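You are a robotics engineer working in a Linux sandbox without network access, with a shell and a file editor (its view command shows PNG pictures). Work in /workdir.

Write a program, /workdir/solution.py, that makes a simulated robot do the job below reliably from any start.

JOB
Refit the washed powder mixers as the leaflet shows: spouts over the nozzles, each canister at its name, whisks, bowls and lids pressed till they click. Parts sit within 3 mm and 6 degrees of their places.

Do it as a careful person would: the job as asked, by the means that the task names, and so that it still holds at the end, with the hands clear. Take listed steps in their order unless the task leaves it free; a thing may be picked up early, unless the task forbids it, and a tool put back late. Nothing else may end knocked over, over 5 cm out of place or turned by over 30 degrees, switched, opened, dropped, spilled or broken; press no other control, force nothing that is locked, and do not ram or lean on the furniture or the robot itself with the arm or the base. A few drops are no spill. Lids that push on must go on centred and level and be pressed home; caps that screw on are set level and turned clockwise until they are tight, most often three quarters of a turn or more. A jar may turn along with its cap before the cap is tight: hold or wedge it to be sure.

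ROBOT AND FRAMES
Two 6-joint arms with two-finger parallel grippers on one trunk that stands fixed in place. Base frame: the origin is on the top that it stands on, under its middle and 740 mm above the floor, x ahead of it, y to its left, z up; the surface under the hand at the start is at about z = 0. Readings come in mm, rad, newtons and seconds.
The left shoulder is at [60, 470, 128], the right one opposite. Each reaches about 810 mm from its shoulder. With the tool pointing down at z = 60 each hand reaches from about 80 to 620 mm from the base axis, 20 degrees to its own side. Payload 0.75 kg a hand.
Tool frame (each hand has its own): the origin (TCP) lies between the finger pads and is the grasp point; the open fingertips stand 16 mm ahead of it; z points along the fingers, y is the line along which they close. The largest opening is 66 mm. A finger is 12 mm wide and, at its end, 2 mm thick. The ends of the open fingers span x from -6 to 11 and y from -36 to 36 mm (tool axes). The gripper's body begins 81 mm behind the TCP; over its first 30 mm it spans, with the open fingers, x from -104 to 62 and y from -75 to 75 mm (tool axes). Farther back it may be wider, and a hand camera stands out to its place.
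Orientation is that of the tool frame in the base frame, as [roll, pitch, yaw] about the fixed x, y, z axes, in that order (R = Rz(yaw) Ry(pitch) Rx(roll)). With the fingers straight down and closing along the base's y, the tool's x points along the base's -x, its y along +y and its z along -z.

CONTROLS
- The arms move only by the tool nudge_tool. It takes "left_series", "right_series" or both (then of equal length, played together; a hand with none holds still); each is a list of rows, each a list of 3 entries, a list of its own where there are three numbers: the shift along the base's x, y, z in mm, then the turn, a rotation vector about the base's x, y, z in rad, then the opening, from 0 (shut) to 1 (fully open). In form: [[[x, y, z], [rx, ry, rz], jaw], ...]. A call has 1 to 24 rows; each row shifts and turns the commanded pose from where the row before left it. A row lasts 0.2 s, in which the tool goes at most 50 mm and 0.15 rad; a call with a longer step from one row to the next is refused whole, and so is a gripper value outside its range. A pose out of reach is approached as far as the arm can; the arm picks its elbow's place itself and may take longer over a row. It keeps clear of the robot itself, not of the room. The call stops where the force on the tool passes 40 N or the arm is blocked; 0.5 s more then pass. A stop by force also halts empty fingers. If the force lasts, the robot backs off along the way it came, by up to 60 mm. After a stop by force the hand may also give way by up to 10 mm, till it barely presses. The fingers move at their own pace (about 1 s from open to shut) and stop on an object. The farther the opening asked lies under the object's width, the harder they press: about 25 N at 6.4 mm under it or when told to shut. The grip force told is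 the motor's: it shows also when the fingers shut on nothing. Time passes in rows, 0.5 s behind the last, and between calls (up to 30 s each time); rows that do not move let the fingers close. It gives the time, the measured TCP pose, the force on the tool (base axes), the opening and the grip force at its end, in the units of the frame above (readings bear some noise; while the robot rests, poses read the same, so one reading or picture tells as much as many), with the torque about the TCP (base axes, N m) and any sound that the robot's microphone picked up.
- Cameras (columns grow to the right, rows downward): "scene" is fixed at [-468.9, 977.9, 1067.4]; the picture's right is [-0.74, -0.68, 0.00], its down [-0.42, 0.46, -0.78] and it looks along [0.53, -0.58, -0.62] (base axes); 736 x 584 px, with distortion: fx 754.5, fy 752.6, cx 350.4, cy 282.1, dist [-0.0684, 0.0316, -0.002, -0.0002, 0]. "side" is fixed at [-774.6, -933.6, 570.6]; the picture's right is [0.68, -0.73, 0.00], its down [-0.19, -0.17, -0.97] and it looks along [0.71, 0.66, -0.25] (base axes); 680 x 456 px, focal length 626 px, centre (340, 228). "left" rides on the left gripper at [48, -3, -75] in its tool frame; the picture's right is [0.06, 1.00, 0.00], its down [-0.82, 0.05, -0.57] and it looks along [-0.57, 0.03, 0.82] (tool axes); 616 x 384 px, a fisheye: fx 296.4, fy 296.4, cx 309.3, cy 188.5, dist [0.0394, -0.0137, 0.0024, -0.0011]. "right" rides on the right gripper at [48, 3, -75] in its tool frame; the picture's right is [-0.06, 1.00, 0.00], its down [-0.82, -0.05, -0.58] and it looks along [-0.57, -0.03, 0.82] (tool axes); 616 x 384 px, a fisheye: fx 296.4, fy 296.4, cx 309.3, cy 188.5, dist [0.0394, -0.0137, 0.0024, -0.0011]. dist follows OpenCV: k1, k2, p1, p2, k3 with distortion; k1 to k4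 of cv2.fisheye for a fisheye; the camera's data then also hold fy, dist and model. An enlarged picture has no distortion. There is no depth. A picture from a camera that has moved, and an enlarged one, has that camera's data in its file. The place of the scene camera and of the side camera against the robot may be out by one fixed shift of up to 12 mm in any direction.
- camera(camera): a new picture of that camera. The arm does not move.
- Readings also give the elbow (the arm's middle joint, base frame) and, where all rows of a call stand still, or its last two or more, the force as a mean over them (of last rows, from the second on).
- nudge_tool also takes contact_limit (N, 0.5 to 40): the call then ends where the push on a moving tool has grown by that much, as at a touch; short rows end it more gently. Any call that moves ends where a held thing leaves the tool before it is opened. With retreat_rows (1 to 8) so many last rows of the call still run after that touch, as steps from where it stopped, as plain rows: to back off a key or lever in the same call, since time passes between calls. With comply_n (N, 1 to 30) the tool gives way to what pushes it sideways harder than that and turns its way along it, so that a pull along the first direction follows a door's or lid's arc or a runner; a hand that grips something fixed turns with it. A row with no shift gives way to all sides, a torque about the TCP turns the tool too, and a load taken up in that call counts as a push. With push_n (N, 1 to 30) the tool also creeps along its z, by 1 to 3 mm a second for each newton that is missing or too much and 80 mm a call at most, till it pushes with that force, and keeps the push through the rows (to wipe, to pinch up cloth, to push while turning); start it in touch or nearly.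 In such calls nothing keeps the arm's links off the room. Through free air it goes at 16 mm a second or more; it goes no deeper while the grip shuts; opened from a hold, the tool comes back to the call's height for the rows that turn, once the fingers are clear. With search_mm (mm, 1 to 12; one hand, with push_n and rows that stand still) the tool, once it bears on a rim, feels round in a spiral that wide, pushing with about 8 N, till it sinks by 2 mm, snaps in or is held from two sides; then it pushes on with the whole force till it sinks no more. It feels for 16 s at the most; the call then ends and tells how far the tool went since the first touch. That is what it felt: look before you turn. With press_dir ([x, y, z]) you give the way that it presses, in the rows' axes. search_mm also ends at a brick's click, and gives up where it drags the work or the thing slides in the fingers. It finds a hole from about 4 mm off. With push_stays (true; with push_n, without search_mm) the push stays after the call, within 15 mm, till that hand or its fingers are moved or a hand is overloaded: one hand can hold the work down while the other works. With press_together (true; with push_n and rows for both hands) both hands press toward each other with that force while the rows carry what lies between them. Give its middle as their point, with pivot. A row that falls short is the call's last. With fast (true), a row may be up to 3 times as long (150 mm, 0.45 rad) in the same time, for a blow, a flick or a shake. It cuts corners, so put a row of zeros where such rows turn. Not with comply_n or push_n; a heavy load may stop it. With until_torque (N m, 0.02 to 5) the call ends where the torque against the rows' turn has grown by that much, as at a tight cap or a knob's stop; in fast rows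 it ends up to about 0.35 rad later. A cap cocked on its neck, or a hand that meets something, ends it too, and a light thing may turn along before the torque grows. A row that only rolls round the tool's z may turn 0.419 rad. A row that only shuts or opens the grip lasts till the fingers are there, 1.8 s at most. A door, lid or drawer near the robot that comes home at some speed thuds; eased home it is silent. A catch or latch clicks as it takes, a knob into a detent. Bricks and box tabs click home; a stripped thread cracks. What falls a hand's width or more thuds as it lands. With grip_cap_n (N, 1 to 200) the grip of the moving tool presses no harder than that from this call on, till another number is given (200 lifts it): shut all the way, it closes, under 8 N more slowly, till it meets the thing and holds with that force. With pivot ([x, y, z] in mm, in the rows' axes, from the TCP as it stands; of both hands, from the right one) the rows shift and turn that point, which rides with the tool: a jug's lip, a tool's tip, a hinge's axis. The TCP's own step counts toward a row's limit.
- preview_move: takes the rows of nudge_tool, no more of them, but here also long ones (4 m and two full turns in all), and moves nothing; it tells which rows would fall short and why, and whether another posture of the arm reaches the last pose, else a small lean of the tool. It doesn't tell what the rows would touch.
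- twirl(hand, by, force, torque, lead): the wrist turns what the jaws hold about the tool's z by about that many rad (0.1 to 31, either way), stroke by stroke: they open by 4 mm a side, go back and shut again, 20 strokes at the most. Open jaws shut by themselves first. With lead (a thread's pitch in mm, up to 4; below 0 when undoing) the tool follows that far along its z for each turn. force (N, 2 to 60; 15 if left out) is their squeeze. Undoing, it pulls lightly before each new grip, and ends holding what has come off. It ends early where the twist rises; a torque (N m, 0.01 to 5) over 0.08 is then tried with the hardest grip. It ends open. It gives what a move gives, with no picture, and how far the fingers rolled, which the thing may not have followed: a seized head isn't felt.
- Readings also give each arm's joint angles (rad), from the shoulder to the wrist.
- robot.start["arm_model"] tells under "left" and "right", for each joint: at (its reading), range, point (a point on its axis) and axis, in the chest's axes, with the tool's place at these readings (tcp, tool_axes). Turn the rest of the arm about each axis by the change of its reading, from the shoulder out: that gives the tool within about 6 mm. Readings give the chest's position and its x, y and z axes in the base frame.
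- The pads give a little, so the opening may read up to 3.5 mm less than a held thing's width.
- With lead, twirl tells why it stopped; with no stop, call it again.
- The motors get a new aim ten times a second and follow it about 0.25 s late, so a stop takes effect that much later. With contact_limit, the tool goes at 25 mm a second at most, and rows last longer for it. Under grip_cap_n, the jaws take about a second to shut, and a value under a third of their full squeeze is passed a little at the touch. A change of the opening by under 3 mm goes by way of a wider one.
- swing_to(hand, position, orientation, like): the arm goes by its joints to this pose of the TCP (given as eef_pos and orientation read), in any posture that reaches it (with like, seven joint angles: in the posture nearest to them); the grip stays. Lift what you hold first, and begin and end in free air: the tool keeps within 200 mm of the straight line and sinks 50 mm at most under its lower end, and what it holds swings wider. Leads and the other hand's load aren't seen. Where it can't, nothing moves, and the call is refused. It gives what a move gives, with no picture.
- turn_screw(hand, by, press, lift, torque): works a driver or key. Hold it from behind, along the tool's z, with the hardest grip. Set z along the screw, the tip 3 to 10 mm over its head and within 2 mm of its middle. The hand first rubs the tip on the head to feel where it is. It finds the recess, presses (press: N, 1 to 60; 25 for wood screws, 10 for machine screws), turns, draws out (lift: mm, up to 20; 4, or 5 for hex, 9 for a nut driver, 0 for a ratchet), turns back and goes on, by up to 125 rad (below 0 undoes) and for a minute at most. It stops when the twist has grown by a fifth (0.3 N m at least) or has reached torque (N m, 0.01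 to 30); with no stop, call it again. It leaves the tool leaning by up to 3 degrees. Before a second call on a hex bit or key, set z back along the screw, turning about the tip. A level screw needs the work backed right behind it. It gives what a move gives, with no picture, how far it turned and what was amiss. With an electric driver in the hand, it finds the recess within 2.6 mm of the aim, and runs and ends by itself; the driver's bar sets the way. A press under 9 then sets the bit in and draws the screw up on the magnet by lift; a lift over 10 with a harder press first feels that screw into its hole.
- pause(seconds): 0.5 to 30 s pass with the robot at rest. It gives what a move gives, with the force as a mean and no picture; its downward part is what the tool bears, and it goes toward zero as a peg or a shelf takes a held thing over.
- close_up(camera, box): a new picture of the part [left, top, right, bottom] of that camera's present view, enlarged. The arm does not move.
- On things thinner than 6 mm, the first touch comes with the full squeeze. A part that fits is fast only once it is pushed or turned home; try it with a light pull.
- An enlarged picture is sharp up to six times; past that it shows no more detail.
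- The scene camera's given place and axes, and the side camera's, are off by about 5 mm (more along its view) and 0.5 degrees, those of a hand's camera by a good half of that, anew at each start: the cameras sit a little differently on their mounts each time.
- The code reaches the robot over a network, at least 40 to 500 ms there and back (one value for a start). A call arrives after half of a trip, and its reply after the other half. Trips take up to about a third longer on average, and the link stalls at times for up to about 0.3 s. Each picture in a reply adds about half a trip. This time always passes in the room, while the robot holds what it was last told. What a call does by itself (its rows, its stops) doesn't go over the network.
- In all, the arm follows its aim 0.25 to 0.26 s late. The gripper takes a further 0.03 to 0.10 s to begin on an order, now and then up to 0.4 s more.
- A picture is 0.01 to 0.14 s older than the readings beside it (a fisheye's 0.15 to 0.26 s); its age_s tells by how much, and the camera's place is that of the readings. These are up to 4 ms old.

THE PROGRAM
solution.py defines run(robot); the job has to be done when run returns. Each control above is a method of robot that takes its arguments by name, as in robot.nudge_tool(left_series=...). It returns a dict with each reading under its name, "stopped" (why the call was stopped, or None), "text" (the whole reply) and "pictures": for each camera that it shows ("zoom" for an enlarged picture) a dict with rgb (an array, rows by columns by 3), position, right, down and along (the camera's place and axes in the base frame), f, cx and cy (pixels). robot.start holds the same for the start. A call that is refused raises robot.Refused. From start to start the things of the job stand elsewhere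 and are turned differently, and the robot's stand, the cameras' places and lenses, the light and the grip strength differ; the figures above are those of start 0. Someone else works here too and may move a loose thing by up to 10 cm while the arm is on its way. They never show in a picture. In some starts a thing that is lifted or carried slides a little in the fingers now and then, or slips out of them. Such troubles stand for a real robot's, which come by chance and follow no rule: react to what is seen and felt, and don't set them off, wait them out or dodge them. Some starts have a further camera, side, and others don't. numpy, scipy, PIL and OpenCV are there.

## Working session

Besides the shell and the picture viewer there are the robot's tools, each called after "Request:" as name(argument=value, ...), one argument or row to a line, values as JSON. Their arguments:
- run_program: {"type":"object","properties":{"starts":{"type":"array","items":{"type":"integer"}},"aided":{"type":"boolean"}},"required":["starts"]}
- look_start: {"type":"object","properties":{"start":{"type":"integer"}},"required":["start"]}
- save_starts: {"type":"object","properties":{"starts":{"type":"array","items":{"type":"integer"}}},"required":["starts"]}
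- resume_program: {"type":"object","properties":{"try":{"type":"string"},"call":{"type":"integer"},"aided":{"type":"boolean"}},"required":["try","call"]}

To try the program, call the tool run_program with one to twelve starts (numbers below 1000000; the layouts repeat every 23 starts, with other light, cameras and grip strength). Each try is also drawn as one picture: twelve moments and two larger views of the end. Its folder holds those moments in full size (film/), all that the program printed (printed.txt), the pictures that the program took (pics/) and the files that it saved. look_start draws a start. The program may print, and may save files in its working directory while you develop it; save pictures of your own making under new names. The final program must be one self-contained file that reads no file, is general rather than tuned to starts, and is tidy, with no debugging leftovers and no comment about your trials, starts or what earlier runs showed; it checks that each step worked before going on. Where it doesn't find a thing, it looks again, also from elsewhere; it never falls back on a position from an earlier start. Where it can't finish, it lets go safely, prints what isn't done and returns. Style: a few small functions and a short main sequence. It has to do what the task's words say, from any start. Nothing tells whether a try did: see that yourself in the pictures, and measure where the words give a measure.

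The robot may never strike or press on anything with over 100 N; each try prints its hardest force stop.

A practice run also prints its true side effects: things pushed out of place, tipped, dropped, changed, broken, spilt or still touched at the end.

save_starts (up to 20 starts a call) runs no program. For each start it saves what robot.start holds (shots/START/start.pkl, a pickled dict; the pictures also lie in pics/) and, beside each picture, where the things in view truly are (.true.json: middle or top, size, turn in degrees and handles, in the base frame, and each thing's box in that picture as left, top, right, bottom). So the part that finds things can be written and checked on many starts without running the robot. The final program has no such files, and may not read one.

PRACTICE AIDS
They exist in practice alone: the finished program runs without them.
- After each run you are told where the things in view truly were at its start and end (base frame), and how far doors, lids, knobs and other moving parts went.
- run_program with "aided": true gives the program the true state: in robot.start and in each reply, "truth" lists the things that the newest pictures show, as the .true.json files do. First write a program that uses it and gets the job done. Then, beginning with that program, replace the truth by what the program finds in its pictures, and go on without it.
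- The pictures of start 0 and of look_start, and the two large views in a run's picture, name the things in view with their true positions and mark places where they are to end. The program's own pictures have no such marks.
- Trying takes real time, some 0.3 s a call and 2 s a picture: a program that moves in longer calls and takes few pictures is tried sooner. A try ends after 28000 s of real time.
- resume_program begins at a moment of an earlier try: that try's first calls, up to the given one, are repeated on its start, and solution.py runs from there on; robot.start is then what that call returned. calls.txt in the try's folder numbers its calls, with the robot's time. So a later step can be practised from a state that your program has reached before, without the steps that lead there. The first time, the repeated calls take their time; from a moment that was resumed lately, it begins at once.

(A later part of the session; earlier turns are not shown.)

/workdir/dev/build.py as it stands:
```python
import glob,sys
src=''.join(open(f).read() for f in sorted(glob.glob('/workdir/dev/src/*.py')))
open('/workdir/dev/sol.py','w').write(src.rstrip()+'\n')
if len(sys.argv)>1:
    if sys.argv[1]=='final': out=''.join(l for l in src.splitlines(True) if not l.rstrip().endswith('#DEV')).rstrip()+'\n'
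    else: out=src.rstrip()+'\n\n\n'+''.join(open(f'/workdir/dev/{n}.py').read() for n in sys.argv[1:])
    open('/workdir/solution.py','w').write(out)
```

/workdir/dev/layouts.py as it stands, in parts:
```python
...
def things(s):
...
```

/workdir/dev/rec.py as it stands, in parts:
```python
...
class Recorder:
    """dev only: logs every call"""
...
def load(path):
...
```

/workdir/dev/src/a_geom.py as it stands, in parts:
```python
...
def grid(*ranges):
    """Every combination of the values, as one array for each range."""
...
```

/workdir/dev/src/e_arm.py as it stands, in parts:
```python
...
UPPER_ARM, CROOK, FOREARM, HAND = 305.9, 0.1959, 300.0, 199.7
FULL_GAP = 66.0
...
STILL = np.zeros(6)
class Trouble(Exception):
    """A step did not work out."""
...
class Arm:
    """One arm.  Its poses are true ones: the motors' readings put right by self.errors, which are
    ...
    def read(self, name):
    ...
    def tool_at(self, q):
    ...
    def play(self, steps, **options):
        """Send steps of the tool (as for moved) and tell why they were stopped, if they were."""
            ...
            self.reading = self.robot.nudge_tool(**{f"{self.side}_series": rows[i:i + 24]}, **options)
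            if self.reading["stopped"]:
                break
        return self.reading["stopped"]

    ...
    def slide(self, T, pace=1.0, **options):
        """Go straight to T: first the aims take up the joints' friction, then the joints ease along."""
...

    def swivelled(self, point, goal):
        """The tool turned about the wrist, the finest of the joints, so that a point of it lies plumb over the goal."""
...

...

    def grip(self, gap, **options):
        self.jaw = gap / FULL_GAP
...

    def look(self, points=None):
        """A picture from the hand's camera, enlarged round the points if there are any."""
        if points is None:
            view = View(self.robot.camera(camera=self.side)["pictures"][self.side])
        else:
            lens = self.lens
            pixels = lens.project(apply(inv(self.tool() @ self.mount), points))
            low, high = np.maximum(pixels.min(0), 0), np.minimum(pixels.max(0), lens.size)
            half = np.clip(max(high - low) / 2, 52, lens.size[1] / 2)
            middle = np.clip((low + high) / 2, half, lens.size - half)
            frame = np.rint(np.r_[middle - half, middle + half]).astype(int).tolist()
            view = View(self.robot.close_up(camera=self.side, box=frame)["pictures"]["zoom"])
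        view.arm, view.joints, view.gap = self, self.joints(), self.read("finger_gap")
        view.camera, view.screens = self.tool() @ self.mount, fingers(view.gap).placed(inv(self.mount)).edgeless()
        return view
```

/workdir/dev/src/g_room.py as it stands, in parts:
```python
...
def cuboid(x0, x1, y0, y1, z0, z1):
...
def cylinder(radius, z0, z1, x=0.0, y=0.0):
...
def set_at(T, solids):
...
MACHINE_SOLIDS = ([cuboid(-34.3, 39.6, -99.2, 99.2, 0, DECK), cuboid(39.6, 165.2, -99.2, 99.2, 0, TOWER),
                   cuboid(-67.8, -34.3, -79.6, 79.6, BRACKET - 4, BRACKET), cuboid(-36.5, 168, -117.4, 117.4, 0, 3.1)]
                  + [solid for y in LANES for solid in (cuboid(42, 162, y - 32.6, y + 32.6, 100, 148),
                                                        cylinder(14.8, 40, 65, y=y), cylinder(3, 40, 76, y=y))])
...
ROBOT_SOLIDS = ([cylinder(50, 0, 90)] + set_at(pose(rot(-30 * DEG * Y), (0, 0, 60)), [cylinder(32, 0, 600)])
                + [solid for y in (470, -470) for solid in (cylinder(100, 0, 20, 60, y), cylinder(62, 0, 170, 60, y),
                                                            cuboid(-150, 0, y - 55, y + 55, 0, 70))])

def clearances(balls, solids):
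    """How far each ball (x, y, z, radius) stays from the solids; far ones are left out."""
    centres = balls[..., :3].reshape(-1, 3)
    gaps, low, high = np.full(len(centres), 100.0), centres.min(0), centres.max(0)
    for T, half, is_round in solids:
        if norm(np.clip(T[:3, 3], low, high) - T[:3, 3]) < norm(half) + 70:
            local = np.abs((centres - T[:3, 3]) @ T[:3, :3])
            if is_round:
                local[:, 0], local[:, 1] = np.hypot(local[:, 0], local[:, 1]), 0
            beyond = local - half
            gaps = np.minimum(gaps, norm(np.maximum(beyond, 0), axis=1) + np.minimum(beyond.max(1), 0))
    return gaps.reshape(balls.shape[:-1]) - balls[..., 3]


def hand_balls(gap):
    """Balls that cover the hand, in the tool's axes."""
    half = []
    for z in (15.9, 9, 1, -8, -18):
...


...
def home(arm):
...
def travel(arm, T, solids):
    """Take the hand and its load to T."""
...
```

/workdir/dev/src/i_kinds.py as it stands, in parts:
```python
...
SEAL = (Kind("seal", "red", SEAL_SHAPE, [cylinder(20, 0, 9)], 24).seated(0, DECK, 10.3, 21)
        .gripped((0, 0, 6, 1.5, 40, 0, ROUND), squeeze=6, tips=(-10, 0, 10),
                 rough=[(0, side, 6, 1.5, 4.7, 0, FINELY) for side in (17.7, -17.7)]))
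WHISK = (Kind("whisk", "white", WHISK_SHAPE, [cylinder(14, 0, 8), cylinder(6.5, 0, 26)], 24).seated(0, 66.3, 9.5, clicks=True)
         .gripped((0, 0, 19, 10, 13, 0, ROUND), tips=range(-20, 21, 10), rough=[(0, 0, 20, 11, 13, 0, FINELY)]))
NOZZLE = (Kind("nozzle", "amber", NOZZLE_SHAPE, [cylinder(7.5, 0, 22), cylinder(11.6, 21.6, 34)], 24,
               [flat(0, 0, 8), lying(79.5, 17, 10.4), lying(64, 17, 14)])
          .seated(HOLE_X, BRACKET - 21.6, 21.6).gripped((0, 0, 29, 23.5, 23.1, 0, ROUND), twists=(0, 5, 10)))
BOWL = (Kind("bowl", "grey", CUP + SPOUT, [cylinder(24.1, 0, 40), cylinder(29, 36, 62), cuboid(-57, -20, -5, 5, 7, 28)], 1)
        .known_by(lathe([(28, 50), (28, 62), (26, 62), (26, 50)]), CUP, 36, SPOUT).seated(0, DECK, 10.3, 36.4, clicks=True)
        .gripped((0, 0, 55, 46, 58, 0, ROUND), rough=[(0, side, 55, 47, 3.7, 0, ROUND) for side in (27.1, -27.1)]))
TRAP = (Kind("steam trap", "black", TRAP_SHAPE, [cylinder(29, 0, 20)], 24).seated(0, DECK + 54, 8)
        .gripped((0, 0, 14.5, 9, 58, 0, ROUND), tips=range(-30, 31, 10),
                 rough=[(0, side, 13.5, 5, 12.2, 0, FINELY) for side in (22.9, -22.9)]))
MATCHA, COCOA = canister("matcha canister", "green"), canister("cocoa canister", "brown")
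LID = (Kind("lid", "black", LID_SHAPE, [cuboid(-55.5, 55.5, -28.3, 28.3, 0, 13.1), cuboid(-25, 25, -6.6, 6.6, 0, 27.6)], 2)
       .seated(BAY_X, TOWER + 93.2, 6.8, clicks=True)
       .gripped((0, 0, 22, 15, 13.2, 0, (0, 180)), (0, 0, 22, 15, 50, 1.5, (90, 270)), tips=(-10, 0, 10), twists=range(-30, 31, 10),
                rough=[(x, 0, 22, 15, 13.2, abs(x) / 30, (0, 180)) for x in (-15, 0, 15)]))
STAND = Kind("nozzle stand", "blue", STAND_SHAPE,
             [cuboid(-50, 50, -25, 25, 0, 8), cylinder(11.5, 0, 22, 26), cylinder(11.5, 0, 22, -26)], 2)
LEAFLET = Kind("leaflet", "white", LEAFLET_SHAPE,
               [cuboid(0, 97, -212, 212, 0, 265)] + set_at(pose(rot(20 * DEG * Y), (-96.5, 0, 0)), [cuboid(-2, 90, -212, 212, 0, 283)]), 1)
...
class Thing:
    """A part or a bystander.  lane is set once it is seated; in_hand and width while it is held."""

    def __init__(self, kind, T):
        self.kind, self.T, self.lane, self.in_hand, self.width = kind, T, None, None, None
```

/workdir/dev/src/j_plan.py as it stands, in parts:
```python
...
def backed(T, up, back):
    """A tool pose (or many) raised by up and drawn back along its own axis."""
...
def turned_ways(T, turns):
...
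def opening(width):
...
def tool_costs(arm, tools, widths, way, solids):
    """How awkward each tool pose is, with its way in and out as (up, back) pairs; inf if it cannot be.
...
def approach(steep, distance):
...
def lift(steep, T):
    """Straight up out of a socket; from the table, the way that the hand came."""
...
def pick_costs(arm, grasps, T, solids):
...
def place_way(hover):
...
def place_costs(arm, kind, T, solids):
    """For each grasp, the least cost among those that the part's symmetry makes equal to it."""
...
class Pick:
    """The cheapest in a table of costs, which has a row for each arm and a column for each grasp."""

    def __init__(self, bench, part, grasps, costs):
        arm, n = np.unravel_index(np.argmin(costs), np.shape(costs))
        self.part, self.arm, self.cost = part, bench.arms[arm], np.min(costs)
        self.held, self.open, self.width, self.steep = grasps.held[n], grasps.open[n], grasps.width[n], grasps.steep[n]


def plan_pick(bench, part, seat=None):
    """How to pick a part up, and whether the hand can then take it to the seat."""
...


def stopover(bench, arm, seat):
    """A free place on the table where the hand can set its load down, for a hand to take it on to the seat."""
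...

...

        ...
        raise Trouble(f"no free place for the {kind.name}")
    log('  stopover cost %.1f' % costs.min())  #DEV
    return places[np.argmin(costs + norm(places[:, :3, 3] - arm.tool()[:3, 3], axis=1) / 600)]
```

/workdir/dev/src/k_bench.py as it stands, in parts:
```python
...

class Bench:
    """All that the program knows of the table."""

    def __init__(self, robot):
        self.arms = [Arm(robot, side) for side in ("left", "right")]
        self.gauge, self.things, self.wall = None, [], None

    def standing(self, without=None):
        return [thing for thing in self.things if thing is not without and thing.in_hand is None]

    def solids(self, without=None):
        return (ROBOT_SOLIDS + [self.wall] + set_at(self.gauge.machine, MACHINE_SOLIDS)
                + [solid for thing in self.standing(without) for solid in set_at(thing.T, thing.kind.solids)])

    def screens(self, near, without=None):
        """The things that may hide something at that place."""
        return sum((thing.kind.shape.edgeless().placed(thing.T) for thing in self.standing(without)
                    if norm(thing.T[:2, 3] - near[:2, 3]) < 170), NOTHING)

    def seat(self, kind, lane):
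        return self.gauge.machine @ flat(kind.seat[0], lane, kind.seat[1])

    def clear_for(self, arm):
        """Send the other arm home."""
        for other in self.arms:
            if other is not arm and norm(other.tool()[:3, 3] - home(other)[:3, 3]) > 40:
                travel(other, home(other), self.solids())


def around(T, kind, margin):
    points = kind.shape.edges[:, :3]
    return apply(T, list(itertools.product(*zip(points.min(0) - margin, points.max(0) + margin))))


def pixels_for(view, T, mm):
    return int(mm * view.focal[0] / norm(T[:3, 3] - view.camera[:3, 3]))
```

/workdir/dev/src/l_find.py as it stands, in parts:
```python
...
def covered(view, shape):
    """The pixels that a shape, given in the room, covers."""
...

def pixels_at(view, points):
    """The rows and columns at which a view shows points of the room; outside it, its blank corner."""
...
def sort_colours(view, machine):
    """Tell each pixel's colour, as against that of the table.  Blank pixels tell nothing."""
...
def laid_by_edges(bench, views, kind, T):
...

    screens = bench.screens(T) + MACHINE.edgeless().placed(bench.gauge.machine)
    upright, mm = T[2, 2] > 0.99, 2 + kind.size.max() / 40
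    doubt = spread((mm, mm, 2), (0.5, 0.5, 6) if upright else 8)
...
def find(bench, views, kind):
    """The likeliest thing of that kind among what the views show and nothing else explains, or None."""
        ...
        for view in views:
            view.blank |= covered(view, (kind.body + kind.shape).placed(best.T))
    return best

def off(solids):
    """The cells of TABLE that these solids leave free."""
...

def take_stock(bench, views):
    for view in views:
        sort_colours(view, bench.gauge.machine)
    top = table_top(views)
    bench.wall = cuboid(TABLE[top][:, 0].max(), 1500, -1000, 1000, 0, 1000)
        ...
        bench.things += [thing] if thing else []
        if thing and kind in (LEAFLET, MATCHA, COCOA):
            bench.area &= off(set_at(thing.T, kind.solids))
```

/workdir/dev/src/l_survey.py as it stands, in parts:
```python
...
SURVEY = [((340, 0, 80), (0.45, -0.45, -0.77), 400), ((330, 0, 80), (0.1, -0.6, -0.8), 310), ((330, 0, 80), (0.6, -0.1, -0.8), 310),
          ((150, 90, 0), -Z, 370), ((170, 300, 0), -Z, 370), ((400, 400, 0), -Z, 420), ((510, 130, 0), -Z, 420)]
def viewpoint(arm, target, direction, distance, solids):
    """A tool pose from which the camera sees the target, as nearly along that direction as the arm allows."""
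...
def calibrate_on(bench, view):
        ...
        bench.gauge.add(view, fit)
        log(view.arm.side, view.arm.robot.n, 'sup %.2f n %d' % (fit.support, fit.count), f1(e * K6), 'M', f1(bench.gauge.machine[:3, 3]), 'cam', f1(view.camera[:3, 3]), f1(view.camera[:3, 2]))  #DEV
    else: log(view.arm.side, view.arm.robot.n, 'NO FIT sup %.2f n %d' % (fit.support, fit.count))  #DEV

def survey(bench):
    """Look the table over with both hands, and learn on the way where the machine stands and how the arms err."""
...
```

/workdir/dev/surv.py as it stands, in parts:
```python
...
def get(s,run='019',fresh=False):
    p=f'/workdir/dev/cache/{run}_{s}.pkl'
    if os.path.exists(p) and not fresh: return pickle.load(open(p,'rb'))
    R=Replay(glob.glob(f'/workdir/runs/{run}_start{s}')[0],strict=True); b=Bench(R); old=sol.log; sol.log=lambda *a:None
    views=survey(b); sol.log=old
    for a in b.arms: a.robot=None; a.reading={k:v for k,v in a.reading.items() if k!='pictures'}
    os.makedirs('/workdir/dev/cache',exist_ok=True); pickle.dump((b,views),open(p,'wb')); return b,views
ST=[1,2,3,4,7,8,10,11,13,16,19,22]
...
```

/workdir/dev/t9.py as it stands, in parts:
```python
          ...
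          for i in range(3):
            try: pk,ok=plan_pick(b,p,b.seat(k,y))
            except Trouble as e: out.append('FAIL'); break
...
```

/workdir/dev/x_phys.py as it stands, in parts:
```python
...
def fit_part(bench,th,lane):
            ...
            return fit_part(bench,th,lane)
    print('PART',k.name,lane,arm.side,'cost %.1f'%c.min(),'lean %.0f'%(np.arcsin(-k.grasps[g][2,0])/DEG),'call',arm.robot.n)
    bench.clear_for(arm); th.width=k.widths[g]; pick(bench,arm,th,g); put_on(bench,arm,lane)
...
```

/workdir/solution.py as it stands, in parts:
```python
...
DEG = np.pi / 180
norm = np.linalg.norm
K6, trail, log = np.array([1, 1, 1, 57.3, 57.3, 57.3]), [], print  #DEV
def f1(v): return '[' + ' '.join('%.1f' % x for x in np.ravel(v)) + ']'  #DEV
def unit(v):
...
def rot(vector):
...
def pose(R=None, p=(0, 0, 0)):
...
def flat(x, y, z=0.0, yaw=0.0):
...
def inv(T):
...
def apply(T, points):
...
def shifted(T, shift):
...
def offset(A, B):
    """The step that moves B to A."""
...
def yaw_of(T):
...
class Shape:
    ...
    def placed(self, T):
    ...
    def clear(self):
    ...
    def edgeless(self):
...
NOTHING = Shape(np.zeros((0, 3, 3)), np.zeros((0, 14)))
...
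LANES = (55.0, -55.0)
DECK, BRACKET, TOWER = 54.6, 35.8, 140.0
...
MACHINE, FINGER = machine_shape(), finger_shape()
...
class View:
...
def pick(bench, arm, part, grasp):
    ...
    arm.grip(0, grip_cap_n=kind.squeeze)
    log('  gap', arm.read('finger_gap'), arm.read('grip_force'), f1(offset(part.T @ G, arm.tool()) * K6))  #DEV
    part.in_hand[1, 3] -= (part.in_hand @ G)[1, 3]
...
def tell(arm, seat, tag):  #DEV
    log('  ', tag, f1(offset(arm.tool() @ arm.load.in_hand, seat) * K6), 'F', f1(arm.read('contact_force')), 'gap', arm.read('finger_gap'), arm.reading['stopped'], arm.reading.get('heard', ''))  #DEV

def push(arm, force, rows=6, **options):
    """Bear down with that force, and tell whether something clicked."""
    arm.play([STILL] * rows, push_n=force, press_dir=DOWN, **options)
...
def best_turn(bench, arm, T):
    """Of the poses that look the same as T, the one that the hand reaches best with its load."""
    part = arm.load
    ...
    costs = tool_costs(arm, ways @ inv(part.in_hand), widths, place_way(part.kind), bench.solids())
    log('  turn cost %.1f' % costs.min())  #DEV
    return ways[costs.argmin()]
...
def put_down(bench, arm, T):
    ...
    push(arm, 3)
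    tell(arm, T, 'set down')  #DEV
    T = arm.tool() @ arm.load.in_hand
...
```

```bash
cd /workdir; sleep 20; cat /tmp/a.txt; ps aux | grep t9 | head -3; tail -12 /tmp/bash_jobs.1000/ce0c5db6cd82/stderr
```

```text
0 65s |se l0 l0 |wh l0 l0 |no l0 r0 |bo r0 0.0 >(150,-60) l0 r0 |st l0 l0 |ma r0 0.1 >(150,-120) l0 |co l2 |li l1 r0 3.0 >(300,-330) r3
1 57s |se l0 l1 |wh l0 l6(R20 s0) 0.1 >(150,120) r0 |no r6 r0 |bo r0 r0 |st l0 r1 |ma r2 |co l0 0.2 >(180,90) r0 |li l3 r5
2 21s |se l0 r0 |wh l0 r0 |no r1 r0 |bo r1 r0 |st l0 l1 |ma r0 0.3 >(120,30) l0 |co l2 |li l0 r2
3 109s |se l0 r0 |wh l0 r0 |no l1 r0 |bo r0 0.0 >(180,-60) l0 r0 |st l0 r9(R30 s0) 0.0 >(420,-330) r0 |ma r0 1.0 >(120,-180) l1 |co l0 1.0 >(150,90) r1 |li l1 r1
4 34s |se l0 l1 |wh l0 l0 |no l0 r0 |bo r0 0.1 >(120,30) l0 r0 |st l0 l0 |ma r0 0.9 >(90,90) l0 |co l1 |li l0 r4
5 22s |se l0 l0 |wh l0 r0 |no r0 r0 |bo r0 r0 |st l0 r3 |ma r3 |co l0 0.7 >(120,150) r1 |li l1 r1
6 82s |se l0 l1 |wh l0 r0 |no l0 r0 |bo r0 0.0 >(150,-60) l0 r0 |st l0 l4(R0 s1) 0.0 >(390,270) l0 |ma r0 0.5 >(150,-150) l0 |co l2 |li l1 r4
7 20s |se l0 r0 |wh l0 r4 |no l0 r0 |bo r1 r0 |st l0 l0 |ma r0 0.6 >(120,60) l0 |co l3 |li l0 r3
8 83s |se l0 l8(R10 s1) 0.2 >(120,120) r0 |wh l0 l0 |no l0 r0 |bo r3 r0 |st l0 r0 |ma r0 1.0 >(120,-180) l1 |co l0 1.0 >(180,150) r1 |li l1 r8(R32 s0) 1.3 >(330,-330) r1
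9 51s |se l0 r0 |wh l0 r0 |no r0 r0 |bo r0 r0 |st l0 r4 |ma r0 1.0 >(120,-60) l1 |co l0 0.9 >(210,150) r1 |li l2 r1
10 23s |se l0 r0 |wh l0 r0 |no r0 r0 |bo r0 r0 |st l0 l1 |ma r1 |co l0 0.2 >(150,120) r0 |li l2 r0
11 68s |se l0 r0 |wh l0 r0 |no r0 r0 |bo r0 0.0 >(180,-60) l0 r0 |st l0 l0 |ma r3 |co l0 0.9 >(210,150) r1 |li l2 r2
agent     4170  0.0  0.0   4320  2620 ?        S    19:52   0:00 grep t9

real	0m1.091s
user	0m0.872s
sys	0m0.104s
```

```bash
cd /workdir; cat > dev/ed.py <<'E'
def sub(p,*pairs):
    p='/workdir/dev/src/'+p; s=open(p).read()
    for a,b in zip(pairs[::2],pairs[1::2]):
        assert s.count(a)==1,(p,s.count(a),a[:70]); s=s.replace(a,b)
    open(p,'w').write(s)
def swap(p,first,upto,new):
    """replace from the text `first` up to the text `upto` (None: the end)"""
    p='/workdir/dev/src/'+p; s=open(p).read(); i=s.index(first); j=s.index(upto,i+1) if upto else len(s)
    open(p,'w').write(s[:i]+new+s[j:])
E
PYTHONPATH=$PYTHONPATH:dev python3 - <<'E'
from ed import *
swap('g_room.py','def clearances','def hand_balls','''def clearances(balls, solids):
    """How far each ball (x, y, z, radius) stays from the solids, as far as that is under 50 mm."""
    x, y, z, radius = np.array(balls.reshape(-1, 4).T, np.float32, order="C")
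    gaps, reach = np.full(len(x), 50.0), 50 + radius
    for T, half, is_round in solids:
        (cx, cy, cz), (ex, ey, ez) = np.float32([T[:3, 3], np.abs(T[:3, :3]) @ half])
        near = np.flatnonzero(np.maximum(np.maximum(np.abs(x - cx) - ex, np.abs(y - cy) - ey), z - (cz + ez)) < reach)
        local = np.abs(T[:3, :3].T @ [x[near] - cx, y[near] - cy, z[near] - cz])
        if is_round:
            local[0], local[1] = np.hypot(local[0], local[1]), 0
        beyond = local - half[:, None]
        gap = norm(np.maximum(beyond, 0), axis=0) + np.minimum(beyond.max(0), 0) - radius[near]
        gaps[near] = np.minimum(gaps[near], gap)
    return gaps.reshape(balls.shape[:-1])


''')
swap('e_arm.py','    def swivelled','    def grip','''    def swivelled(self, goal, point):
        """The tool turned by the wrist's joints, the finest ones, so that it heads as at the goal and a point of it
        lies plumb over its place there."""
        T = self.tool()
        T = T @ flat(0, 0, 0, offset(goal, T)[5] / min(T[2, 2], -0.5))
        wrist = T[:3, 3] - HAND * T[:3, 2]
        reach = apply(T, point) - wrist
        wanted = np.r_[(apply(goal, point) - wrist)[:2], 0]
        wanted[2] = -np.sqrt(max(0, reach @ reach - wanted @ wanted))
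        return pose(rot(np.cross(unit(reach), unit(wanted))), wrist) @ shifted(T, -wrist)

    def settle(self, T, point=(0, 0, 0), within=1.0, level=3.0, heading=0.025, tries=5):
        """Bring the tool to T, till one point of it is within so many mm of its place sideways and in level."""
        for left in range(tries, -1, -1):
            miss, askew = apply(T, point) - apply(self.tool(), point), offset(T, self.tool())[3:]
            trail.append('%.1f,%.1f/%.1f' % (norm(miss[:2]), miss[2], norm(askew) / DEG))  #DEV
            near = norm(miss[:2]) < 3.5 and abs(miss[2]) < level and norm(askew) < 0.025
            if not left or (near and norm(miss[:2]) < within and abs(askew[2]) < heading):
                log('  settle', *trail); trail.clear()  #DEV
                return
            if self.slide(self.swivelled(T, point) if near else T):
                raise Trouble(self.reading["stopped"])

''')
swap('e_arm.py','        if points is None:','        view.arm, view','''        lens = self.lens
        pixels = lens.project(apply(inv(self.tool() @ self.mount), points)) if len(points) else np.array([(0, 0), lens.size])
        low, high = np.maximum(pixels.min(0), 0), np.minimum(pixels.max(0), lens.size)
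        if max(high - low) > 1.15 * lens.size[1]:
            view = View(self.robot.camera(camera=self.side)["pictures"][self.side])
        else:
            half = np.clip(max(high - low) / 2, 52, lens.size[1] / 2)
            middle = np.clip((low + high) / 2, half, lens.size - half)
            frame = np.rint(np.r_[middle - half, middle + half]).astype(int).tolist()
            view = View(self.robot.close_up(camera=self.side, box=frame)["pictures"]["zoom"])
''')
sub('e_arm.py','def look(self, points=None):','def look(self, points=()):','enlarged round the points if there are any.','enlarged round the points if they lie close enough together.',
'''            if self.reading["stopped"]:
''','''            log('    STOP', self.robot.n, self.reading['stopped'][:150]) if self.reading['stopped'] else None  #DEV
            log('    HEARD', self.robot.n, self.reading['heard']) if self.reading.get('heard') else None  #DEV
            if self.reading["stopped"]:
''')
swap('k_bench.py','class Bench','def around','''class Bench:
    """All that the program knows of the table."""

    def __init__(self, robot):
        self.arms = [Arm(robot, side) for side in ("left", "right")]
        self.gauge, self.wall, self.area, self.things = None, None, None, []

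    def standing(self, without=None):
        return [thing for thing in self.things if thing is not without and thing.in_hand is None]

    def loose(self, kind):
        return [thing for thing in self.things if thing.kind is kind and thing.lane is None]

    def is_seated(self, kind, lane):
        return any(thing.kind is kind and thing.lane == lane for thing in self.things)

    def seat(self, kind, lane):
        return self.gauge.machine @ flat(kind.seat[0], lane, kind.seat[1])

    def solids(self, without=None):
        if self.wall is None:
            return ROBOT_SOLIDS + UNSEEN
        return (ROBOT_SOLIDS + [self.wall] + set_at(self.gauge.machine, MACHINE_SOLIDS)
                + [solid for thing in self.standing(without) for solid in set_at(thing.T, thing.kind.solids)])

    def screens(self, near, without=None):
        """The machine and the things that may hide something at that place."""
        return sum((thing.kind.shape.edgeless().placed(thing.T) for thing in self.standing(without)
                    if norm(thing.T[:2, 3] - near[:2, 3]) < 170), MACHINE.edgeless().placed(self.gauge.machine))

    def landmark(self, without=None):
        """The shape of the machine with the larger parts that it has on by now."""
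        return sum((thing.kind.shape.placed(inv(self.gauge.machine) @ thing.T) for thing in self.standing(without)
                    if thing.lane and thing.kind not in (SEAL, WHISK, NOZZLE)), MACHINE)

    def clear_for(self, arm):
        """Send the other arm home."""
        for other in self.arms:
            if other is not arm and norm(other.tool()[:3, 3] - home(other)[:3, 3]) > 40:
                travel(other, home(other), self.solids())


''')
sub('k_bench.py','''class Bench:''','''UNSEEN = [cuboid(0, 800, -650, 650, 0, 110), cuboid(170, 560, -200, 200, 0, 150), cuboid(560, 800, -650, 650, 0, 270)]


class Bench:''')
sub('l_find.py','''    screens = bench.screens(T) + MACHINE.edgeless().placed(bench.gauge.machine)
''','''    screens = bench.screens(T)
''','''def take_stock(bench, views):
    for view in views:
        sort_colours(view, bench.gauge.machine)
''','''def matcha_lane(bench, views):
    """The lane whose name plates are green, like the matcha canister's."""
    plates = [apply(bench.gauge.machine, grid(range(94, 112, 2), range(int(y) - 20, int(y) + 21, 2), [TOWER]).T) for y in LANES]
    green = [sum(view.colours["green"][pixels_at(view, plate)].sum() for view in views) for plate in plates]
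    log('green', green)  #DEV
    if max(green) < 2 * min(green) + 20:
        raise Trouble("the name plates cannot be told apart")
    return LANES[np.argmax(green)]


def take_stock(bench, views):
''','''            bench.area &= off(set_at(thing.T, kind.solids))
''','''            bench.area &= off(set_at(thing.T, kind.solids))
    log('STOCK', *['%s%s%.0f' % (t.kind.name[:3], f1(np.r_[t.T[:3, 3], yaw_of(t.T) / DEG]), 100 * t.score) for t in bench.things]); trail.clear()  #DEV
''','''        if thing and kind in (LEAFLET, MATCHA, COCOA):
''','''        if thing and kind is LEAFLET:
''','''            view.blank |= covered(view, (kind.body + kind.shape).placed(best.T))
''','''            explain(view, best)
''','''def pixels_at(view''','''def explain(view, thing):
    view.blank |= covered(view, (thing.kind.body + thing.kind.shape).placed(thing.T))


def pixels_at(view''')
swap('l_survey.py','def survey(bench)',None,'''def tour(bench, arm):
    """Views of the whole of an arm's half of the table, one by one."""
    mirror, solids = np.array([1, np.sign(arm.shoulder[1]), 1]), bench.solids() + UNSEEN
    bench.clear_for(arm)
    for target, direction, distance in SURVEY:
        travel(arm, viewpoint(arm, target * mirror, direction * mirror, distance, solids), solids)
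        yield


def survey(bench):
    """Look the table over with both hands, and learn on the way where the machine stands and how the arms err."""
    views = []
    for arm in bench.arms:
        mounted = False
        for _ in tour(bench, arm):
            tips = apply(arm.tool(), grid((-10, 10), (-45, 45), (-10, 20)).T)
            mounted = mounted or find_mount(arm, [arm.look(tips)])
            views.append(arm.look())
            calibrate_on(bench, views[-1])
    if bench.gauge is None:
        raise Trouble("the machine was not found")
    for view in views:
        view.camera = view.arm.tool_at(view.joints) @ view.arm.mount
        sort_colours(view, bench.gauge.machine)
    return views


def glance(bench, arm):
    """A view in which all known things are blank."""
    view = arm.look()
    sort_colours(view, bench.gauge.machine)
    for thing in bench.standing():
        explain(view, thing)
    return view


def look_round(bench, place):
    """Views of a place from several sides."""
    arm = min(bench.arms, key=lambda arm: norm(arm.shoulder - place))
    solids = bench.solids() + [cylinder(220, 0, 110, *place[:2])]
    bench.clear_for(arm)
    for heading in (0, 2, 4):
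        travel(arm, viewpoint(arm, place, (0.35 * np.cos(heading), 0.35 * np.sin(heading), -1), 340, solids), solids)
        yield glance(bench, arm)


def look_for(bench, kind):
    """Find a part that is missing: first round where it was last, then all over the table."""
    near = bench.lost.pop(kind, None)
    part = near is not None and find(bench, list(look_round(bench, near)), kind)
    part = part or find(bench, [glance(bench, arm) for arm in bench.arms for _ in tour(bench, arm)], kind)
    log('  LOOKED FOR', kind.name, part and (f1(part.T[:3, 3]), f1(part.T[:3, 2]), part.score)); trail.clear()  #DEV
    if not part:
        raise Trouble(f"a {kind.name} cannot be found")
    bench.things.append(part)


''')
sub('k_bench.py','self.area, self.things = None, None, None, []','self.area, self.things, self.lost = None, None, None, [], {}',
'''    def is_seated(self''','''    def lose(self, part):
        """Forget where a part is, but for where to look first."""
        self.things.remove(part)
        self.lost[part.kind] = part.T[:3, 3] * [1, 1, 0]

    def is_seated(self''')
E
cat > dev/src/m_work.py <<'E'
# ------------------------------------------------------- picking and placing

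def see(bench, arm, part, mm):
    """Measure a standing part that is known to so many mm; if it is not there, it is lost."""
    view, upright = arm.look(around(part.T, part.kind, 2 * mm + 6)), part.T[2, 2] > 0.99
    doubt, screens = spread((mm, mm, 2.5), (0.7, 0.7, 4) if upright else 4), bench.screens(part.T, part)
    fit = max((measure(view, part.kind.shape, part.T, doubt, screens, reach=pixels_for(view, part.T, reach), stages=(12, 6, 4))
               for reach in (mm, 2.5 * mm)), key=lambda fit: fit.support)
    log('  see', part.kind.name, arm.robot.n, 'sup %.2f' % fit.support, fit.count, f1(offset(fit.T, part.T) * K6))  #DEV
    if fit.support < 0.45:
        bench.lose(part)
        raise Trouble(f"the {part.kind.name} is not where it was")
    part.T = fit.T


def holds(arm):
    return arm.load is not None and 0.3 * arm.load.width < arm.read("finger_gap") < arm.load.width + 5


def sight_load(arm, view):
    """Measure how the part sits in the fingers, in which it may have slid or swung."""
    part, tool = arm.load, arm.tool()
    if not holds(arm):
        raise Trouble(f"the {part.kind.name} is not in the fingers")
    doubt = both(tool[:3, :3]) @ spread((3, 1, 3), (2, 6, 3)) @ both(tool[:3, :3]).T
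    fits = []
    for swing, mm in ((0, 1.5), (0, 8), (10, 8), (-10, 8), (22, 8), (-22, 8)):
        T = tool @ pose(rot(swing * DEG * Y)) @ part.in_hand
        A = lever(T[:3, 3] - tool[:3, 3])
        fits.append(measure(view, part.kind.shape, T, A @ doubt @ A.T, reach=pixels_for(view, tool, mm), stages=(12, 6, 4)))
        best = max(fits, key=lambda fit: fit.support - 0.01 * norm(fit.T[:3, 3] - (tool @ part.in_hand)[:3, 3]))
        if len(fits) > 1 and best.support > 0.62:
            break
    log('  held', arm.robot.n, 'sup %.2f' % best.support, best.count, f1(offset(best.T, tool @ part.in_hand) * K6), len(fits), 'gap', arm.read('finger_gap'))  #DEV
    if best.support > 0.45:
        part.in_hand = inv(tool) @ best.T


def sight_machine_closely(bench, arm, view, part):
    """Put the hand's pose right by the machine, past a part."""
    machine, T = bench.gauge.machine, part.T if part.in_hand is None else arm.tool() @ part.in_hand
    screens = part.kind.shape.edgeless().placed(T)
    for thing in bench.standing(part):
        screens += thing.kind.shape.edgeless().placed(thing.T) if thing.lane else NOTHING
    fit = measure(view, bench.landmark(part), machine, camera_doubt(view, machine, 2, 0.4), screens,
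                  reach=pixels_for(view, T, 3), stages=(9, 5, 3, 3))
    before = arm.tool()  #DEV
    if fit.support > 0.42:
        arm.fix = machine @ inv(fit.T) @ arm.fix
        view.camera = arm.tool() @ arm.mount
    log('  mach sup %.2f' % fit.support, fit.count, f1(offset(arm.tool(), before) * K6))  #DEV


def take(bench, pick):
    """Pick a part up."""
    arm, part, kind = pick.arm, pick.part, pick.part.kind
    log('TAKE', kind.name, arm.side, 'call', arm.robot.n, 'cost %.1f' % pick.cost, 'lean %.0f' % (np.arccos(-pick.held[2, 2]) / DEG), 'width', pick.width, 'direct', pick.direct)  #DEV
    bench.clear_for(arm)
    arm.jaw, arm.fix = opening(pick.width) / FULL_GAP, np.eye(4)
    travel(arm, backed(part.T @ pick.open, *approach(pick.steep, 60)), bench.solids())
    see(bench, arm, part, 6)
    arm.settle(backed(part.T @ pick.open, *approach(pick.steep, 20)), within=1.5)
    see(bench, arm, part, 1.5)
    arm.settle(part.T @ pick.open, within=1.5, level=2)
    part.in_hand, part.width, arm.load = inv(arm.tool()) @ part.T @ pick.open @ inv(pick.held), pick.width, part
    part.in_hand[1, 3] -= (part.in_hand @ pick.held)[1, 3]
    arm.grip(0, grip_cap_n=kind.squeeze)
    log('  gap', arm.read('finger_gap'), arm.read('grip_force'), f1(offset(part.T @ pick.open, arm.tool()) * K6))  #DEV
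    if not holds(arm) or arm.slide(backed(arm.tool(), *lift(pick.steep, part.T))):
        raise Trouble(f"the {kind.name} did not come up")
    sight_load(arm, arm.look(around(arm.tool() @ part.in_hand, kind, 12)))


def sight(bench, arm, seat):
    """Measure the held part and the hand against the machine; tell how far the part is from the seat."""
    part = arm.load
    view = arm.look(np.vstack([around(arm.tool() @ part.in_hand, part.kind, 8), around(seat, part.kind, 45)]))
    sight_load(arm, view)
    sight_machine_closely(bench, arm, view, part)
    return offset(arm.tool() @ part.in_hand, seat)


def tell(arm, seat, tag):  #DEV
    log('  ', tag, f1(offset(arm.tool() @ arm.load.in_hand, seat) * K6), 'F', f1(arm.read('contact_force')), 'gap', arm.read('finger_gap'))  #DEV


def push(arm, force, rows=6, **options):
    """Bear down with that force, and tell whether something clicked."""
    arm.play([STILL] * rows, push_n=force, press_dir=[0, 0, -1], **options)
    return clicked(arm)


def clicked(arm):
    return "snap" in (arm.reading.get("heard") or "")


def best_turn(bench, arm, T):
    """Of the poses that look the same as T, the one that the hand reaches best with its load."""
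    part = arm.load
    ways = turned_ways(T, part.kind.turns)
    costs = tool_costs(arm, ways @ inv(part.in_hand), part.width, place_way(part.kind.hover), bench.solids())
    log('  turn cost %.1f' % costs.min())  #DEV
    if np.isinf(costs.min()):
        raise Trouble(f"the {part.kind.name} cannot be set there as it is held")
    return ways[costs.argmin()]


def lower_to(arm, T, height, **options):
    arm.settle(backed(T @ inv(arm.load.in_hand), height, 0), arm.load.in_hand[:3, 3], **options)


def is_home(miss):
    return norm(miss[:2]) < 2.8 and miss[2] < 2.6 and norm(miss[3:5]) < 5 * DEG


def press_home(bench, arm, seat):
    """Lower the held part from just over its seat and press it in, feeling for the way if need be."""
    part, kind = arm.load, arm.load.kind
    arm.slide(shifted(arm.tool(), seat[:3, 3] - (arm.tool() @ part.in_hand)[:3, 3]), 0.7)
    tell(arm, seat, 'down')  #DEV
    click = clicked(arm) or push(arm, 5)
    tell(arm, seat, 'push')  #DEV
    if not click and sight(bench, arm, seat)[2] > (kind.depth - 3 if kind.clicks else 2.6):
        click = push(arm, 8, search_mm=4)
        tell(arm, seat, 'search')  #DEV
    if not kind.clicks:
        return is_home(sight(bench, arm, seat))
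    for force in (13, 20, 28):
        click = click or push(arm, force)
        tell(arm, seat, 'push%d' % force)  #DEV
    return click


def let_go(arm, T):
    """Take the strain out of the arm, open and draw back, leaving the part at T."""
    part = arm.load
    push(arm, 1, 4, comply_n=1)
    arm.grip(opening(part.width), grip_cap_n=200)
    tell(arm, T, 'open')  #DEV
    part.T, part.in_hand, arm.load = T, None, None
    arm.slide(backed(arm.tool(), 15, 40))


def check_seat(bench, arm, part):
    """Look whether a part that was let go sits in its seat; if not, it is loose again."""
    view = arm.look(around(part.T, part.kind, 35))
    sight_machine_closely(bench, arm, view, part)
    fits = [measure(view, part.kind.shape, part.T, spread(mm, 2 * mm), bench.screens(part.T, part),
                    reach=pixels_for(view, part.T, 2 * mm), stages=(12, 6, 4)) for mm in (1, 5)]
    fit = fits[int(fits[1].support > fits[0].support + 0.1)]
    log('  CHECK', part.kind.name, arm.robot.n, *['sup %.2f ' % f.support + f1(offset(f.T, part.T) * K6) for f in fits])  #DEV
    if fit.support < 0.25 or (fit.support > 0.55 and not is_home(0.8 * offset(fit.T, part.T))):
        part.T, part.lane = fit.T, None
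        raise Trouble(f"the {part.kind.name} does not sit right")


def put_on(bench, arm, lane):
    """Seat the held part."""
    part, kind = arm.load, arm.load.kind
    seat = best_turn(bench, arm, bench.seat(kind, lane))
    travel(arm, backed(seat @ inv(part.in_hand), kind.hover + 3, 0), bench.solids())
    for _ in range(3):
        sight(bench, arm, seat)
        lower_to(arm, seat, kind.depth + 7, within=1.5)
        sight(bench, arm, seat)
        lower_to(arm, seat, kind.depth + 3.5, within=0.8, heading=min(0.025, 0.9 / kind.size.max()))
        tell(arm, seat, 'over')  #DEV
        if press_home(bench, arm, seat):
            let_go(arm, seat)
            part.lane = lane
            return check_seat(bench, arm, part)
        arm.slide(backed(arm.tool(), kind.depth + 12 - (arm.tool() @ part.in_hand - seat)[2, 3], 0))
    raise Trouble(f"the {kind.name} does not go home")


def put_down(bench, arm):
    """Set the held part down on the table, at a place from which it can be taken to a seat."""
    part = arm.load
    arm.fix = np.eye(4)
    T = best_turn(bench, arm, stopover(bench, arm, bench.seat(part.kind, part.bound)))
    travel(arm, backed(T @ inv(part.in_hand), 30, 0), bench.solids())
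    sight_load(arm, arm.look(around(T, part.kind, 30)))
    lower_to(arm, T, 3, within=3)
    push(arm, 3)
    tell(arm, T, 'set down')  #DEV
    T = arm.tool() @ part.in_hand
    let_go(arm, flat(*T[:2, 3], 0, yaw_of(T)))


E
cat > dev/src/n_main.py <<'E'
# ----------------------------------------------------------------- the job

def rider(bench, part):
    """The loose part that lies on this one, or else the part itself."""
    for other in bench.standing(part):
        points = apply(other.T, other.kind.specks)
        above = points[:, 2].mean() > apply(part.T, part.kind.specks)[:, 2].mean()
        inside = clearances(np.insert(points, 3, 0, axis=1), set_at(part.T, part.kind.solids)) < -1
        if other.kind is NOZZLE and other.lane is None and above and inside.any():
            other.bound = LANES[0] if other.T[1, 3] > bench.gauge.machine[1, 3] else LANES[1]
            return other
    return part


def next_pick(bench, kind, lanes):
    """The easiest pick that brings a part of that kind nearer to one of the lanes."""
    while len(bench.loose(kind)) < len(lanes):
        look_for(bench, kind)
    picks = []
    for part, part.bound in zip(sorted(bench.loose(kind), key=lambda part: -part.T[1, 3]), lanes):
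        top = rider(bench, part)
        picks.append(plan_pick(bench, top, bench.seat(kind, part.bound) if top is part else None))
    pick = min(picks, key=lambda pick: pick.cost + 3 * (not pick.direct))
    if np.isinf(pick.cost):
        raise Trouble(f"no hand can get at the {pick.part.kind.name}")
    return pick


def free_hands(bench):
    """After trouble: set down what is still held, and take the open hands up and away from the work."""
    for arm in bench.arms:
        part = arm.load
        if part:
            arm.grip(0)
        if holds(arm):
            arm.slide(backed(arm.tool(), 25, 0))
            put_down(bench, arm)
        elif part:
            part.T, part.in_hand, arm.load = arm.tool() @ part.in_hand, None, None
            bench.lose(part)
            arm.grip(opening(part.width), grip_cap_n=200)
        if arm.tool()[2, 3] < 120:
            arm.slide(backed(arm.tool(), 25, 25))
        arm.fix = np.eye(4)


def refit(bench, kind, lanes):
    """Seat a part of that kind in each of the lanes, trying anew after any trouble."""
    troubled = False
    for _ in range(12):
        save(bench)  #DEV
        try:
            if troubled:
                free_hands(bench)
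            troubled, empty = False, [lane for lane in lanes if not bench.is_seated(kind, lane)]
            if not empty:
                return
            pick = next_pick(bench, kind, empty)
            take(bench, pick)
            if pick.direct:
                put_on(bench, pick.arm, pick.part.bound)
            else:
                put_down(bench, pick.arm)
        except Trouble as trouble:
            print(f"Trying again: {trouble}")
            troubled = True
    raise Trouble(f"the {kind.name} could not be fitted")


def steps(matcha):
    """The leaflet's steps, given the lane that is named MATCHA."""
    return ([(kind, LANES) for kind in (SEAL, WHISK, NOZZLE, BOWL, TRAP)]
            + [(MATCHA, [matcha]), (COCOA, [-matcha]), (LID, LANES)])


def run(robot):
    bench = Bench(robot)
    views = survey(bench)
    take_stock(bench, views)
    for kind, lanes in steps(matcha_lane(bench, views)):
        refit(bench, kind, lanes)
    bench.clear_for(None)
E
PYTHONPATH=$PYTHONPATH:dev python3 - <<'E'
from ed import *
sub('j_plan.py','''    """The cheapest in a table of costs, which has a row for each arm and a column for each grasp."""

    def __init__(self, bench, part, grasps, costs):''','''    """The cheapest in a table of costs, which has a row for each arm and a column for each grasp.
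    If it is direct, the hand can take the part straight to its seat."""

    def __init__(self, bench, part, grasps, costs, direct=False):''','self.cost = part, bench.arms[arm], np.min(costs)','self.cost, self.direct = part, bench.arms[arm], np.min(costs), direct')
swap('j_plan.py','def plan_pick','def stopover','''def plan_pick(bench, part, seat):
    """How to pick a part up: so that it can go to the seat, unless that is much the harder way."""
    kind, solids = part.kind, bench.solids(part)
    picks = np.array([pick_costs(arm, kind.grasps, part.T, solids) for arm in bench.arms])
    easiest = Pick(bench, part, kind.grasps, picks)
    if easiest.cost > 5:
        rough = Pick(bench, part, kind.rough, [3 + pick_costs(arm, kind.rough, part.T, solids) for arm in bench.arms])
        easiest = min(easiest, rough, key=lambda pick: pick.cost)
    if seat is None:
        return easiest
    direct = Pick(bench, part, kind.grasps, picks + [place_costs(arm, kind, seat, solids) for arm in bench.arms], True)
    return direct if direct.cost < easiest.cost + 4 else easiest


''')
sub('i_kinds.py','''    """A part or a bystander.  lane is set once it is seated; in_hand and width while it is held."""''','''    """A part or a bystander.  bound is the lane that it is meant for, lane the one in which it is seated;
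    in_hand and width are set while it is held."""''','self.kind, self.T, self.lane, self.in_hand, self.width = kind, T, None, None, None','''self.kind, self.T = kind, T
        self.bound = self.lane = self.in_hand = self.width = None''')
E
cat > dev/x_run.py <<'E'
import sys,time,pickle,traceback,glob; sys.path.insert(0,'/workdir/dev')
from rec import Recorder
KINDS=[SEAL,WHISK,NOZZLE,BOWL,TRAP,MATCHA,COCOA,LID,STAND,LEAFLET]
def save(b):
    A=[{k:(v.__dict__ if k=='lens' else b.things.index(v) if k=='load' and v else v) for k,v in a.__dict__.items() if k!='robot'} for a in b.arms]
    TH=[{**t.__dict__,'kind':KINDS.index(t.kind)} for t in b.things]
    pickle.dump((A,b.gauge.machine,TH,b.wall,b.area,{KINDS.index(k):v for k,v in b.lost.items()}),open(f'ck_{b.arms[0].robot.n}.pkl','wb'))
def restore(robot,path,n):
    A,M,TH,wall,area,lost=pickle.load(open(glob.glob(f'/workdir/runs/{path}/ck_{n}.pkl')[0],'rb')); b=Bench.__new__(Bench); b.arms=[]; b.things=[]
    if robot: robot.n=n
    b.wall,b.area,b.lost=wall,area,{KINDS[k]:v for k,v in lost.items()}
    for d in TH: t=Thing(None,None); t.__dict__.update(d); t.kind=KINDS[d['kind']]; b.things.append(t)
    for d in A:
        a=Arm.__new__(Arm); a.__dict__.update(d); a.robot=robot; a.lens=View.__new__(View); a.lens.__dict__.update(d['lens']); b.arms.append(a)
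        a.load=None if d['load'] is None else b.things[d['load']]
    b.gauge=Gauge(b.arms,M)
    return b
_run=run
def run(robot):
    out=sys.stdout; sys.stdout=open('log.txt','w',buffering=1); t=time.time(); robot=Recorder(robot)
    try:
        if RESUME:
            b=restore(robot,*RESUME); free_hands(b)
            for kind,lanes in steps(55.0): refit(b,kind,lanes)
            b.clear_for(None)
        else: _run(robot)
    except Exception: print(traceback.format_exc()[-1200:])
    print('END real %.0f cpu %.0f calls %d'%(time.time()-t,time.process_time(),robot.n))
RESUME=None
E
python3 dev/build.py x_run; sed -i 's/try: pk,ok=plan_pick(b,p,b.seat(k,y))/try: pk=plan_pick(b,p,b.seat(k,y)); ok=pk.direct/' dev/t9.py; export OMP_NUM_THREADS=1; python3 -u dev/t9.py 3,8; python3 -m pyflakes solution.py 2>&1 | head
```

```text
python3.13: No module named pyflakesTraceback (most recent call last):
  File "/workdir/dev/t9.py", line 5, in <module>
    b=mock(s); out=[]; t0=time.time()
  File "/workdir/dev/mock.py", line 12, in mock
    bb,V=get(s); take_stock(bb,V); T=min((x.T for x in bb.things if x.kind is NOZZLE),key=lambda U:norm(U[:2,3]-T[:2,3]))
                 ~~~~~~~~~~^^^^^^
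  File "/workdir/dev/sol.py", line 1276, in take_stock
    top = table_top(views)
  File "/workdir/dev/sol.py", line 1173, in table_top
    bare = cv2.morphologyEx(np.uint8(agreement(views, "table", TABLE) > 0.5), cv2.MORPH_OPEN, np.ones((5, 5)))
                                     ~~~~~~~~~^^^^^^^^^^^^^^^^^^^^^^^
  File "/workdir/dev/sol.py", line 1167, in agreement
    hits, seen = hits + (view.colours[colour][at] & ~view.blank[at]), seen + ~view.blank[at]
                         ^^^^^^^^^^^^
AttributeError: 'View' object has no attribute 'colours'
```

```bash
cd /workdir; python3 - <<'E'
s=open('dev/surv.py').read()
s=s.replace("    if os.path.exists(p) and not fresh: return pickle.load(open(p,'rb'))\n","""    if os.path.exists(p) and not fresh:
        b,V=pickle.load(open(p,'rb')); b.lost={}
        for v in V: sort_colours(v,b.gauge.machine)
        return b,V
""")
open('dev/surv.py','w').write(s)
E
export OMP_NUM_THREADS=1; python3 -u dev/t9.py 3,8 | cut -c1-400; python3 dev/t7.py 2 | tail -1; python3 - <<'E'
import sys; sys.path.insert(0,'dev')
from surv import *
for s in ST[:6]: print(matcha_lane(*get(s)))
E
```

```text
2 11s le58 ma43 co19 li64 li47 st38(6/0)!! st38 bo54 bo45 no35 no21 no50 se48 se45 wh51 wh45 wall 740 [627.6 411.4]
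green [np.int64(912), np.int64(0)]
55.0
green [np.int64(1641), np.int64(13)]
55.0
green [np.int64(1768), np.int64(0)]
55.0
green [np.int64(1639), np.int64(2)]
55.0
green [np.int64(1822), np.int64(189)]
55.0
green [np.int64(1693), np.int64(0)]
55.0Traceback (most recent call last):
  File "/workdir/dev/t9.py", line 5, in <module>
    b=mock(s); out=[]; t0=time.time()
  File "/workdir/dev/mock.py", line 12, in mock
    bb,V=get(s); take_stock(bb,V); T=min((x.T for x in bb.things if x.kind is NOZZLE),key=lambda U:norm(U[:2,3]-T[:2,3]))
                 ~~~~~~~~~~^^^^^^
  File "/workdir/dev/sol.py", line 1284, in take_stock
    log('STOCK', *['%s%s%.0f' % (t.kind.name[:3], f1(np.r_[t.T[:3, 3], yaw_of(t.T) / DEG]), 100 * t.score) for t in bench.things]); trail.clear()  #DEV
    ~~~^^^^^^^^^^^^^^^^^^^^^^^^^^^^^^^^^^^^^^^^^^^^^^^^^^^^^^^^^^^^^^^^^^^^^^^^^^^^^^^^^^^^^^^^^^^^^^^^^^^^^^^^^^^^^^^^^^^^^^^^^^^
  File "/workdir/dev/t9.py", line 3, in <lambda>
    sol.log=lambda *a: out.append(a[0].split()[-1])
                       ^^^
NameError: name 'out' is not defined. Did you mean: 'oct'?
```

```bash
cd /workdir; sed -i 's/b=mock(s); out=\[\]; t0/out=[]; b=mock(s); out=[]; t0/' dev/t9.py; export OMP_NUM_THREADS=1; python3 -u dev/t9.py 3,8 | cut -c1-400
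```

```text
3 6s |se l0 r0 |wh l0 r0 |no l1 r0 |bo r0 0.0 >(180,-60) l0 r0 |st l0 r9(R30 s0) 0.0 >(420,-330) r0 |ma r0 1.0 >(120,-180) l1 |co l0 1.0 >(150,90) r1 |li l1 r1
8 7s |se l0 l8(R10 s1) 0.2 >(120,120) r0 |wh l0 l0 |no l0 r0 |bo r3 r0 |st l0 r0 |ma r0 1.0 >(120,-180) l1 |co l0 1.0 >(180,150) r1 |li l1 r8(R32 s0) 1.3 >(330,-330) r1
```

Request:
run_program(
  starts=[23],
)

```text
start 23: the program ran to its end; ended at 633 s after 237 calls; force stops 0; side effects: none; picture: runs/020_start23/film.png
truly, at the start (base frame, mm): bowl seal middle [394.0, 256.0, 5.0], turned -44.0 degrees; drink nozzle middle [77.0, -49.0, 17.0], turned -94.0 degrees; steam trap middle [176.0, 75.0, 10.0], turned 144.0 degrees; matcha canister middle [310.0, -400.0, 50.0], turned 59.0 degrees; bowl seal middle [230.0, 326.0, 5.0], turned -166.0 degrees; drink nozzle middle [246.0, -176.0, 25.0], turned -91.0 degrees; steam trap middle [56.0, 228.0, 10.0], turned 138.0 degrees; cocoa canister middle [353.0, 473.0, 50.0], turned 10.0 degrees; whisk wheel middle [246.0, 227.0, 13.0], turned 52.0 degrees; mixer bowl middle [351.0, -116.0, 31.0], turned 145.0 degrees; canister lid middle [523.0, -195.0, 14.0], turned 130.0 degrees; whisk wheel middle [523.0, 225.0, 13.0], turned 165.0 degrees; mixer bowl middle [366.0, -252.0, 31.0], turned -87.0 degrees; canister lid middle [465.0, 366.0, 14.0], turned -19.0 degrees; nozzle stand middle [246.0, -149.0, 11.0], turned -91.0 degrees
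truly, at the end (base frame, mm): bowl seal middle [312.0, 144.0, 75.0], turned 15.0 degrees; drink nozzle middle [77.0, -49.0, 17.0], turned -94.0 degrees; steam trap middle [176.0, 75.0, 10.0], turned 144.0 degrees; matcha canister middle [310.0, -400.0, 50.0], turned 59.0 degrees; bowl seal middle [315.0, 105.0, 60.0], turned -117.0 degrees; drink nozzle middle [246.0, -176.0, 25.0], turned -91.0 degrees; steam trap middle [56.0, 228.0, 10.0], turned 138.0 degrees; cocoa canister middle [353.0, 473.0, 50.0], turned 10.0 degrees; whisk wheel middle [246.0, 227.0, 13.0], turned 52.0 degrees; mixer bowl middle [351.0, -116.0, 31.0], turned 145.0 degrees; canister lid middle [523.0, -195.0, 14.0], turned 130.0 degrees; whisk wheel middle [523.0, 225.0, 13.0], turned 165.0 degrees; mixer bowl middle [366.0, -252.0, 31.0], turned -87.0 degrees; canister lid middle [465.0, 366.0, 14.0], turned -19.0 degrees; mixer leaflet middle [659.0, 390.0, 133.0], turned -90.0 degrees; nozzle stand middle [246.0, -149.0, 11.0], turned -91.0 degrees
```

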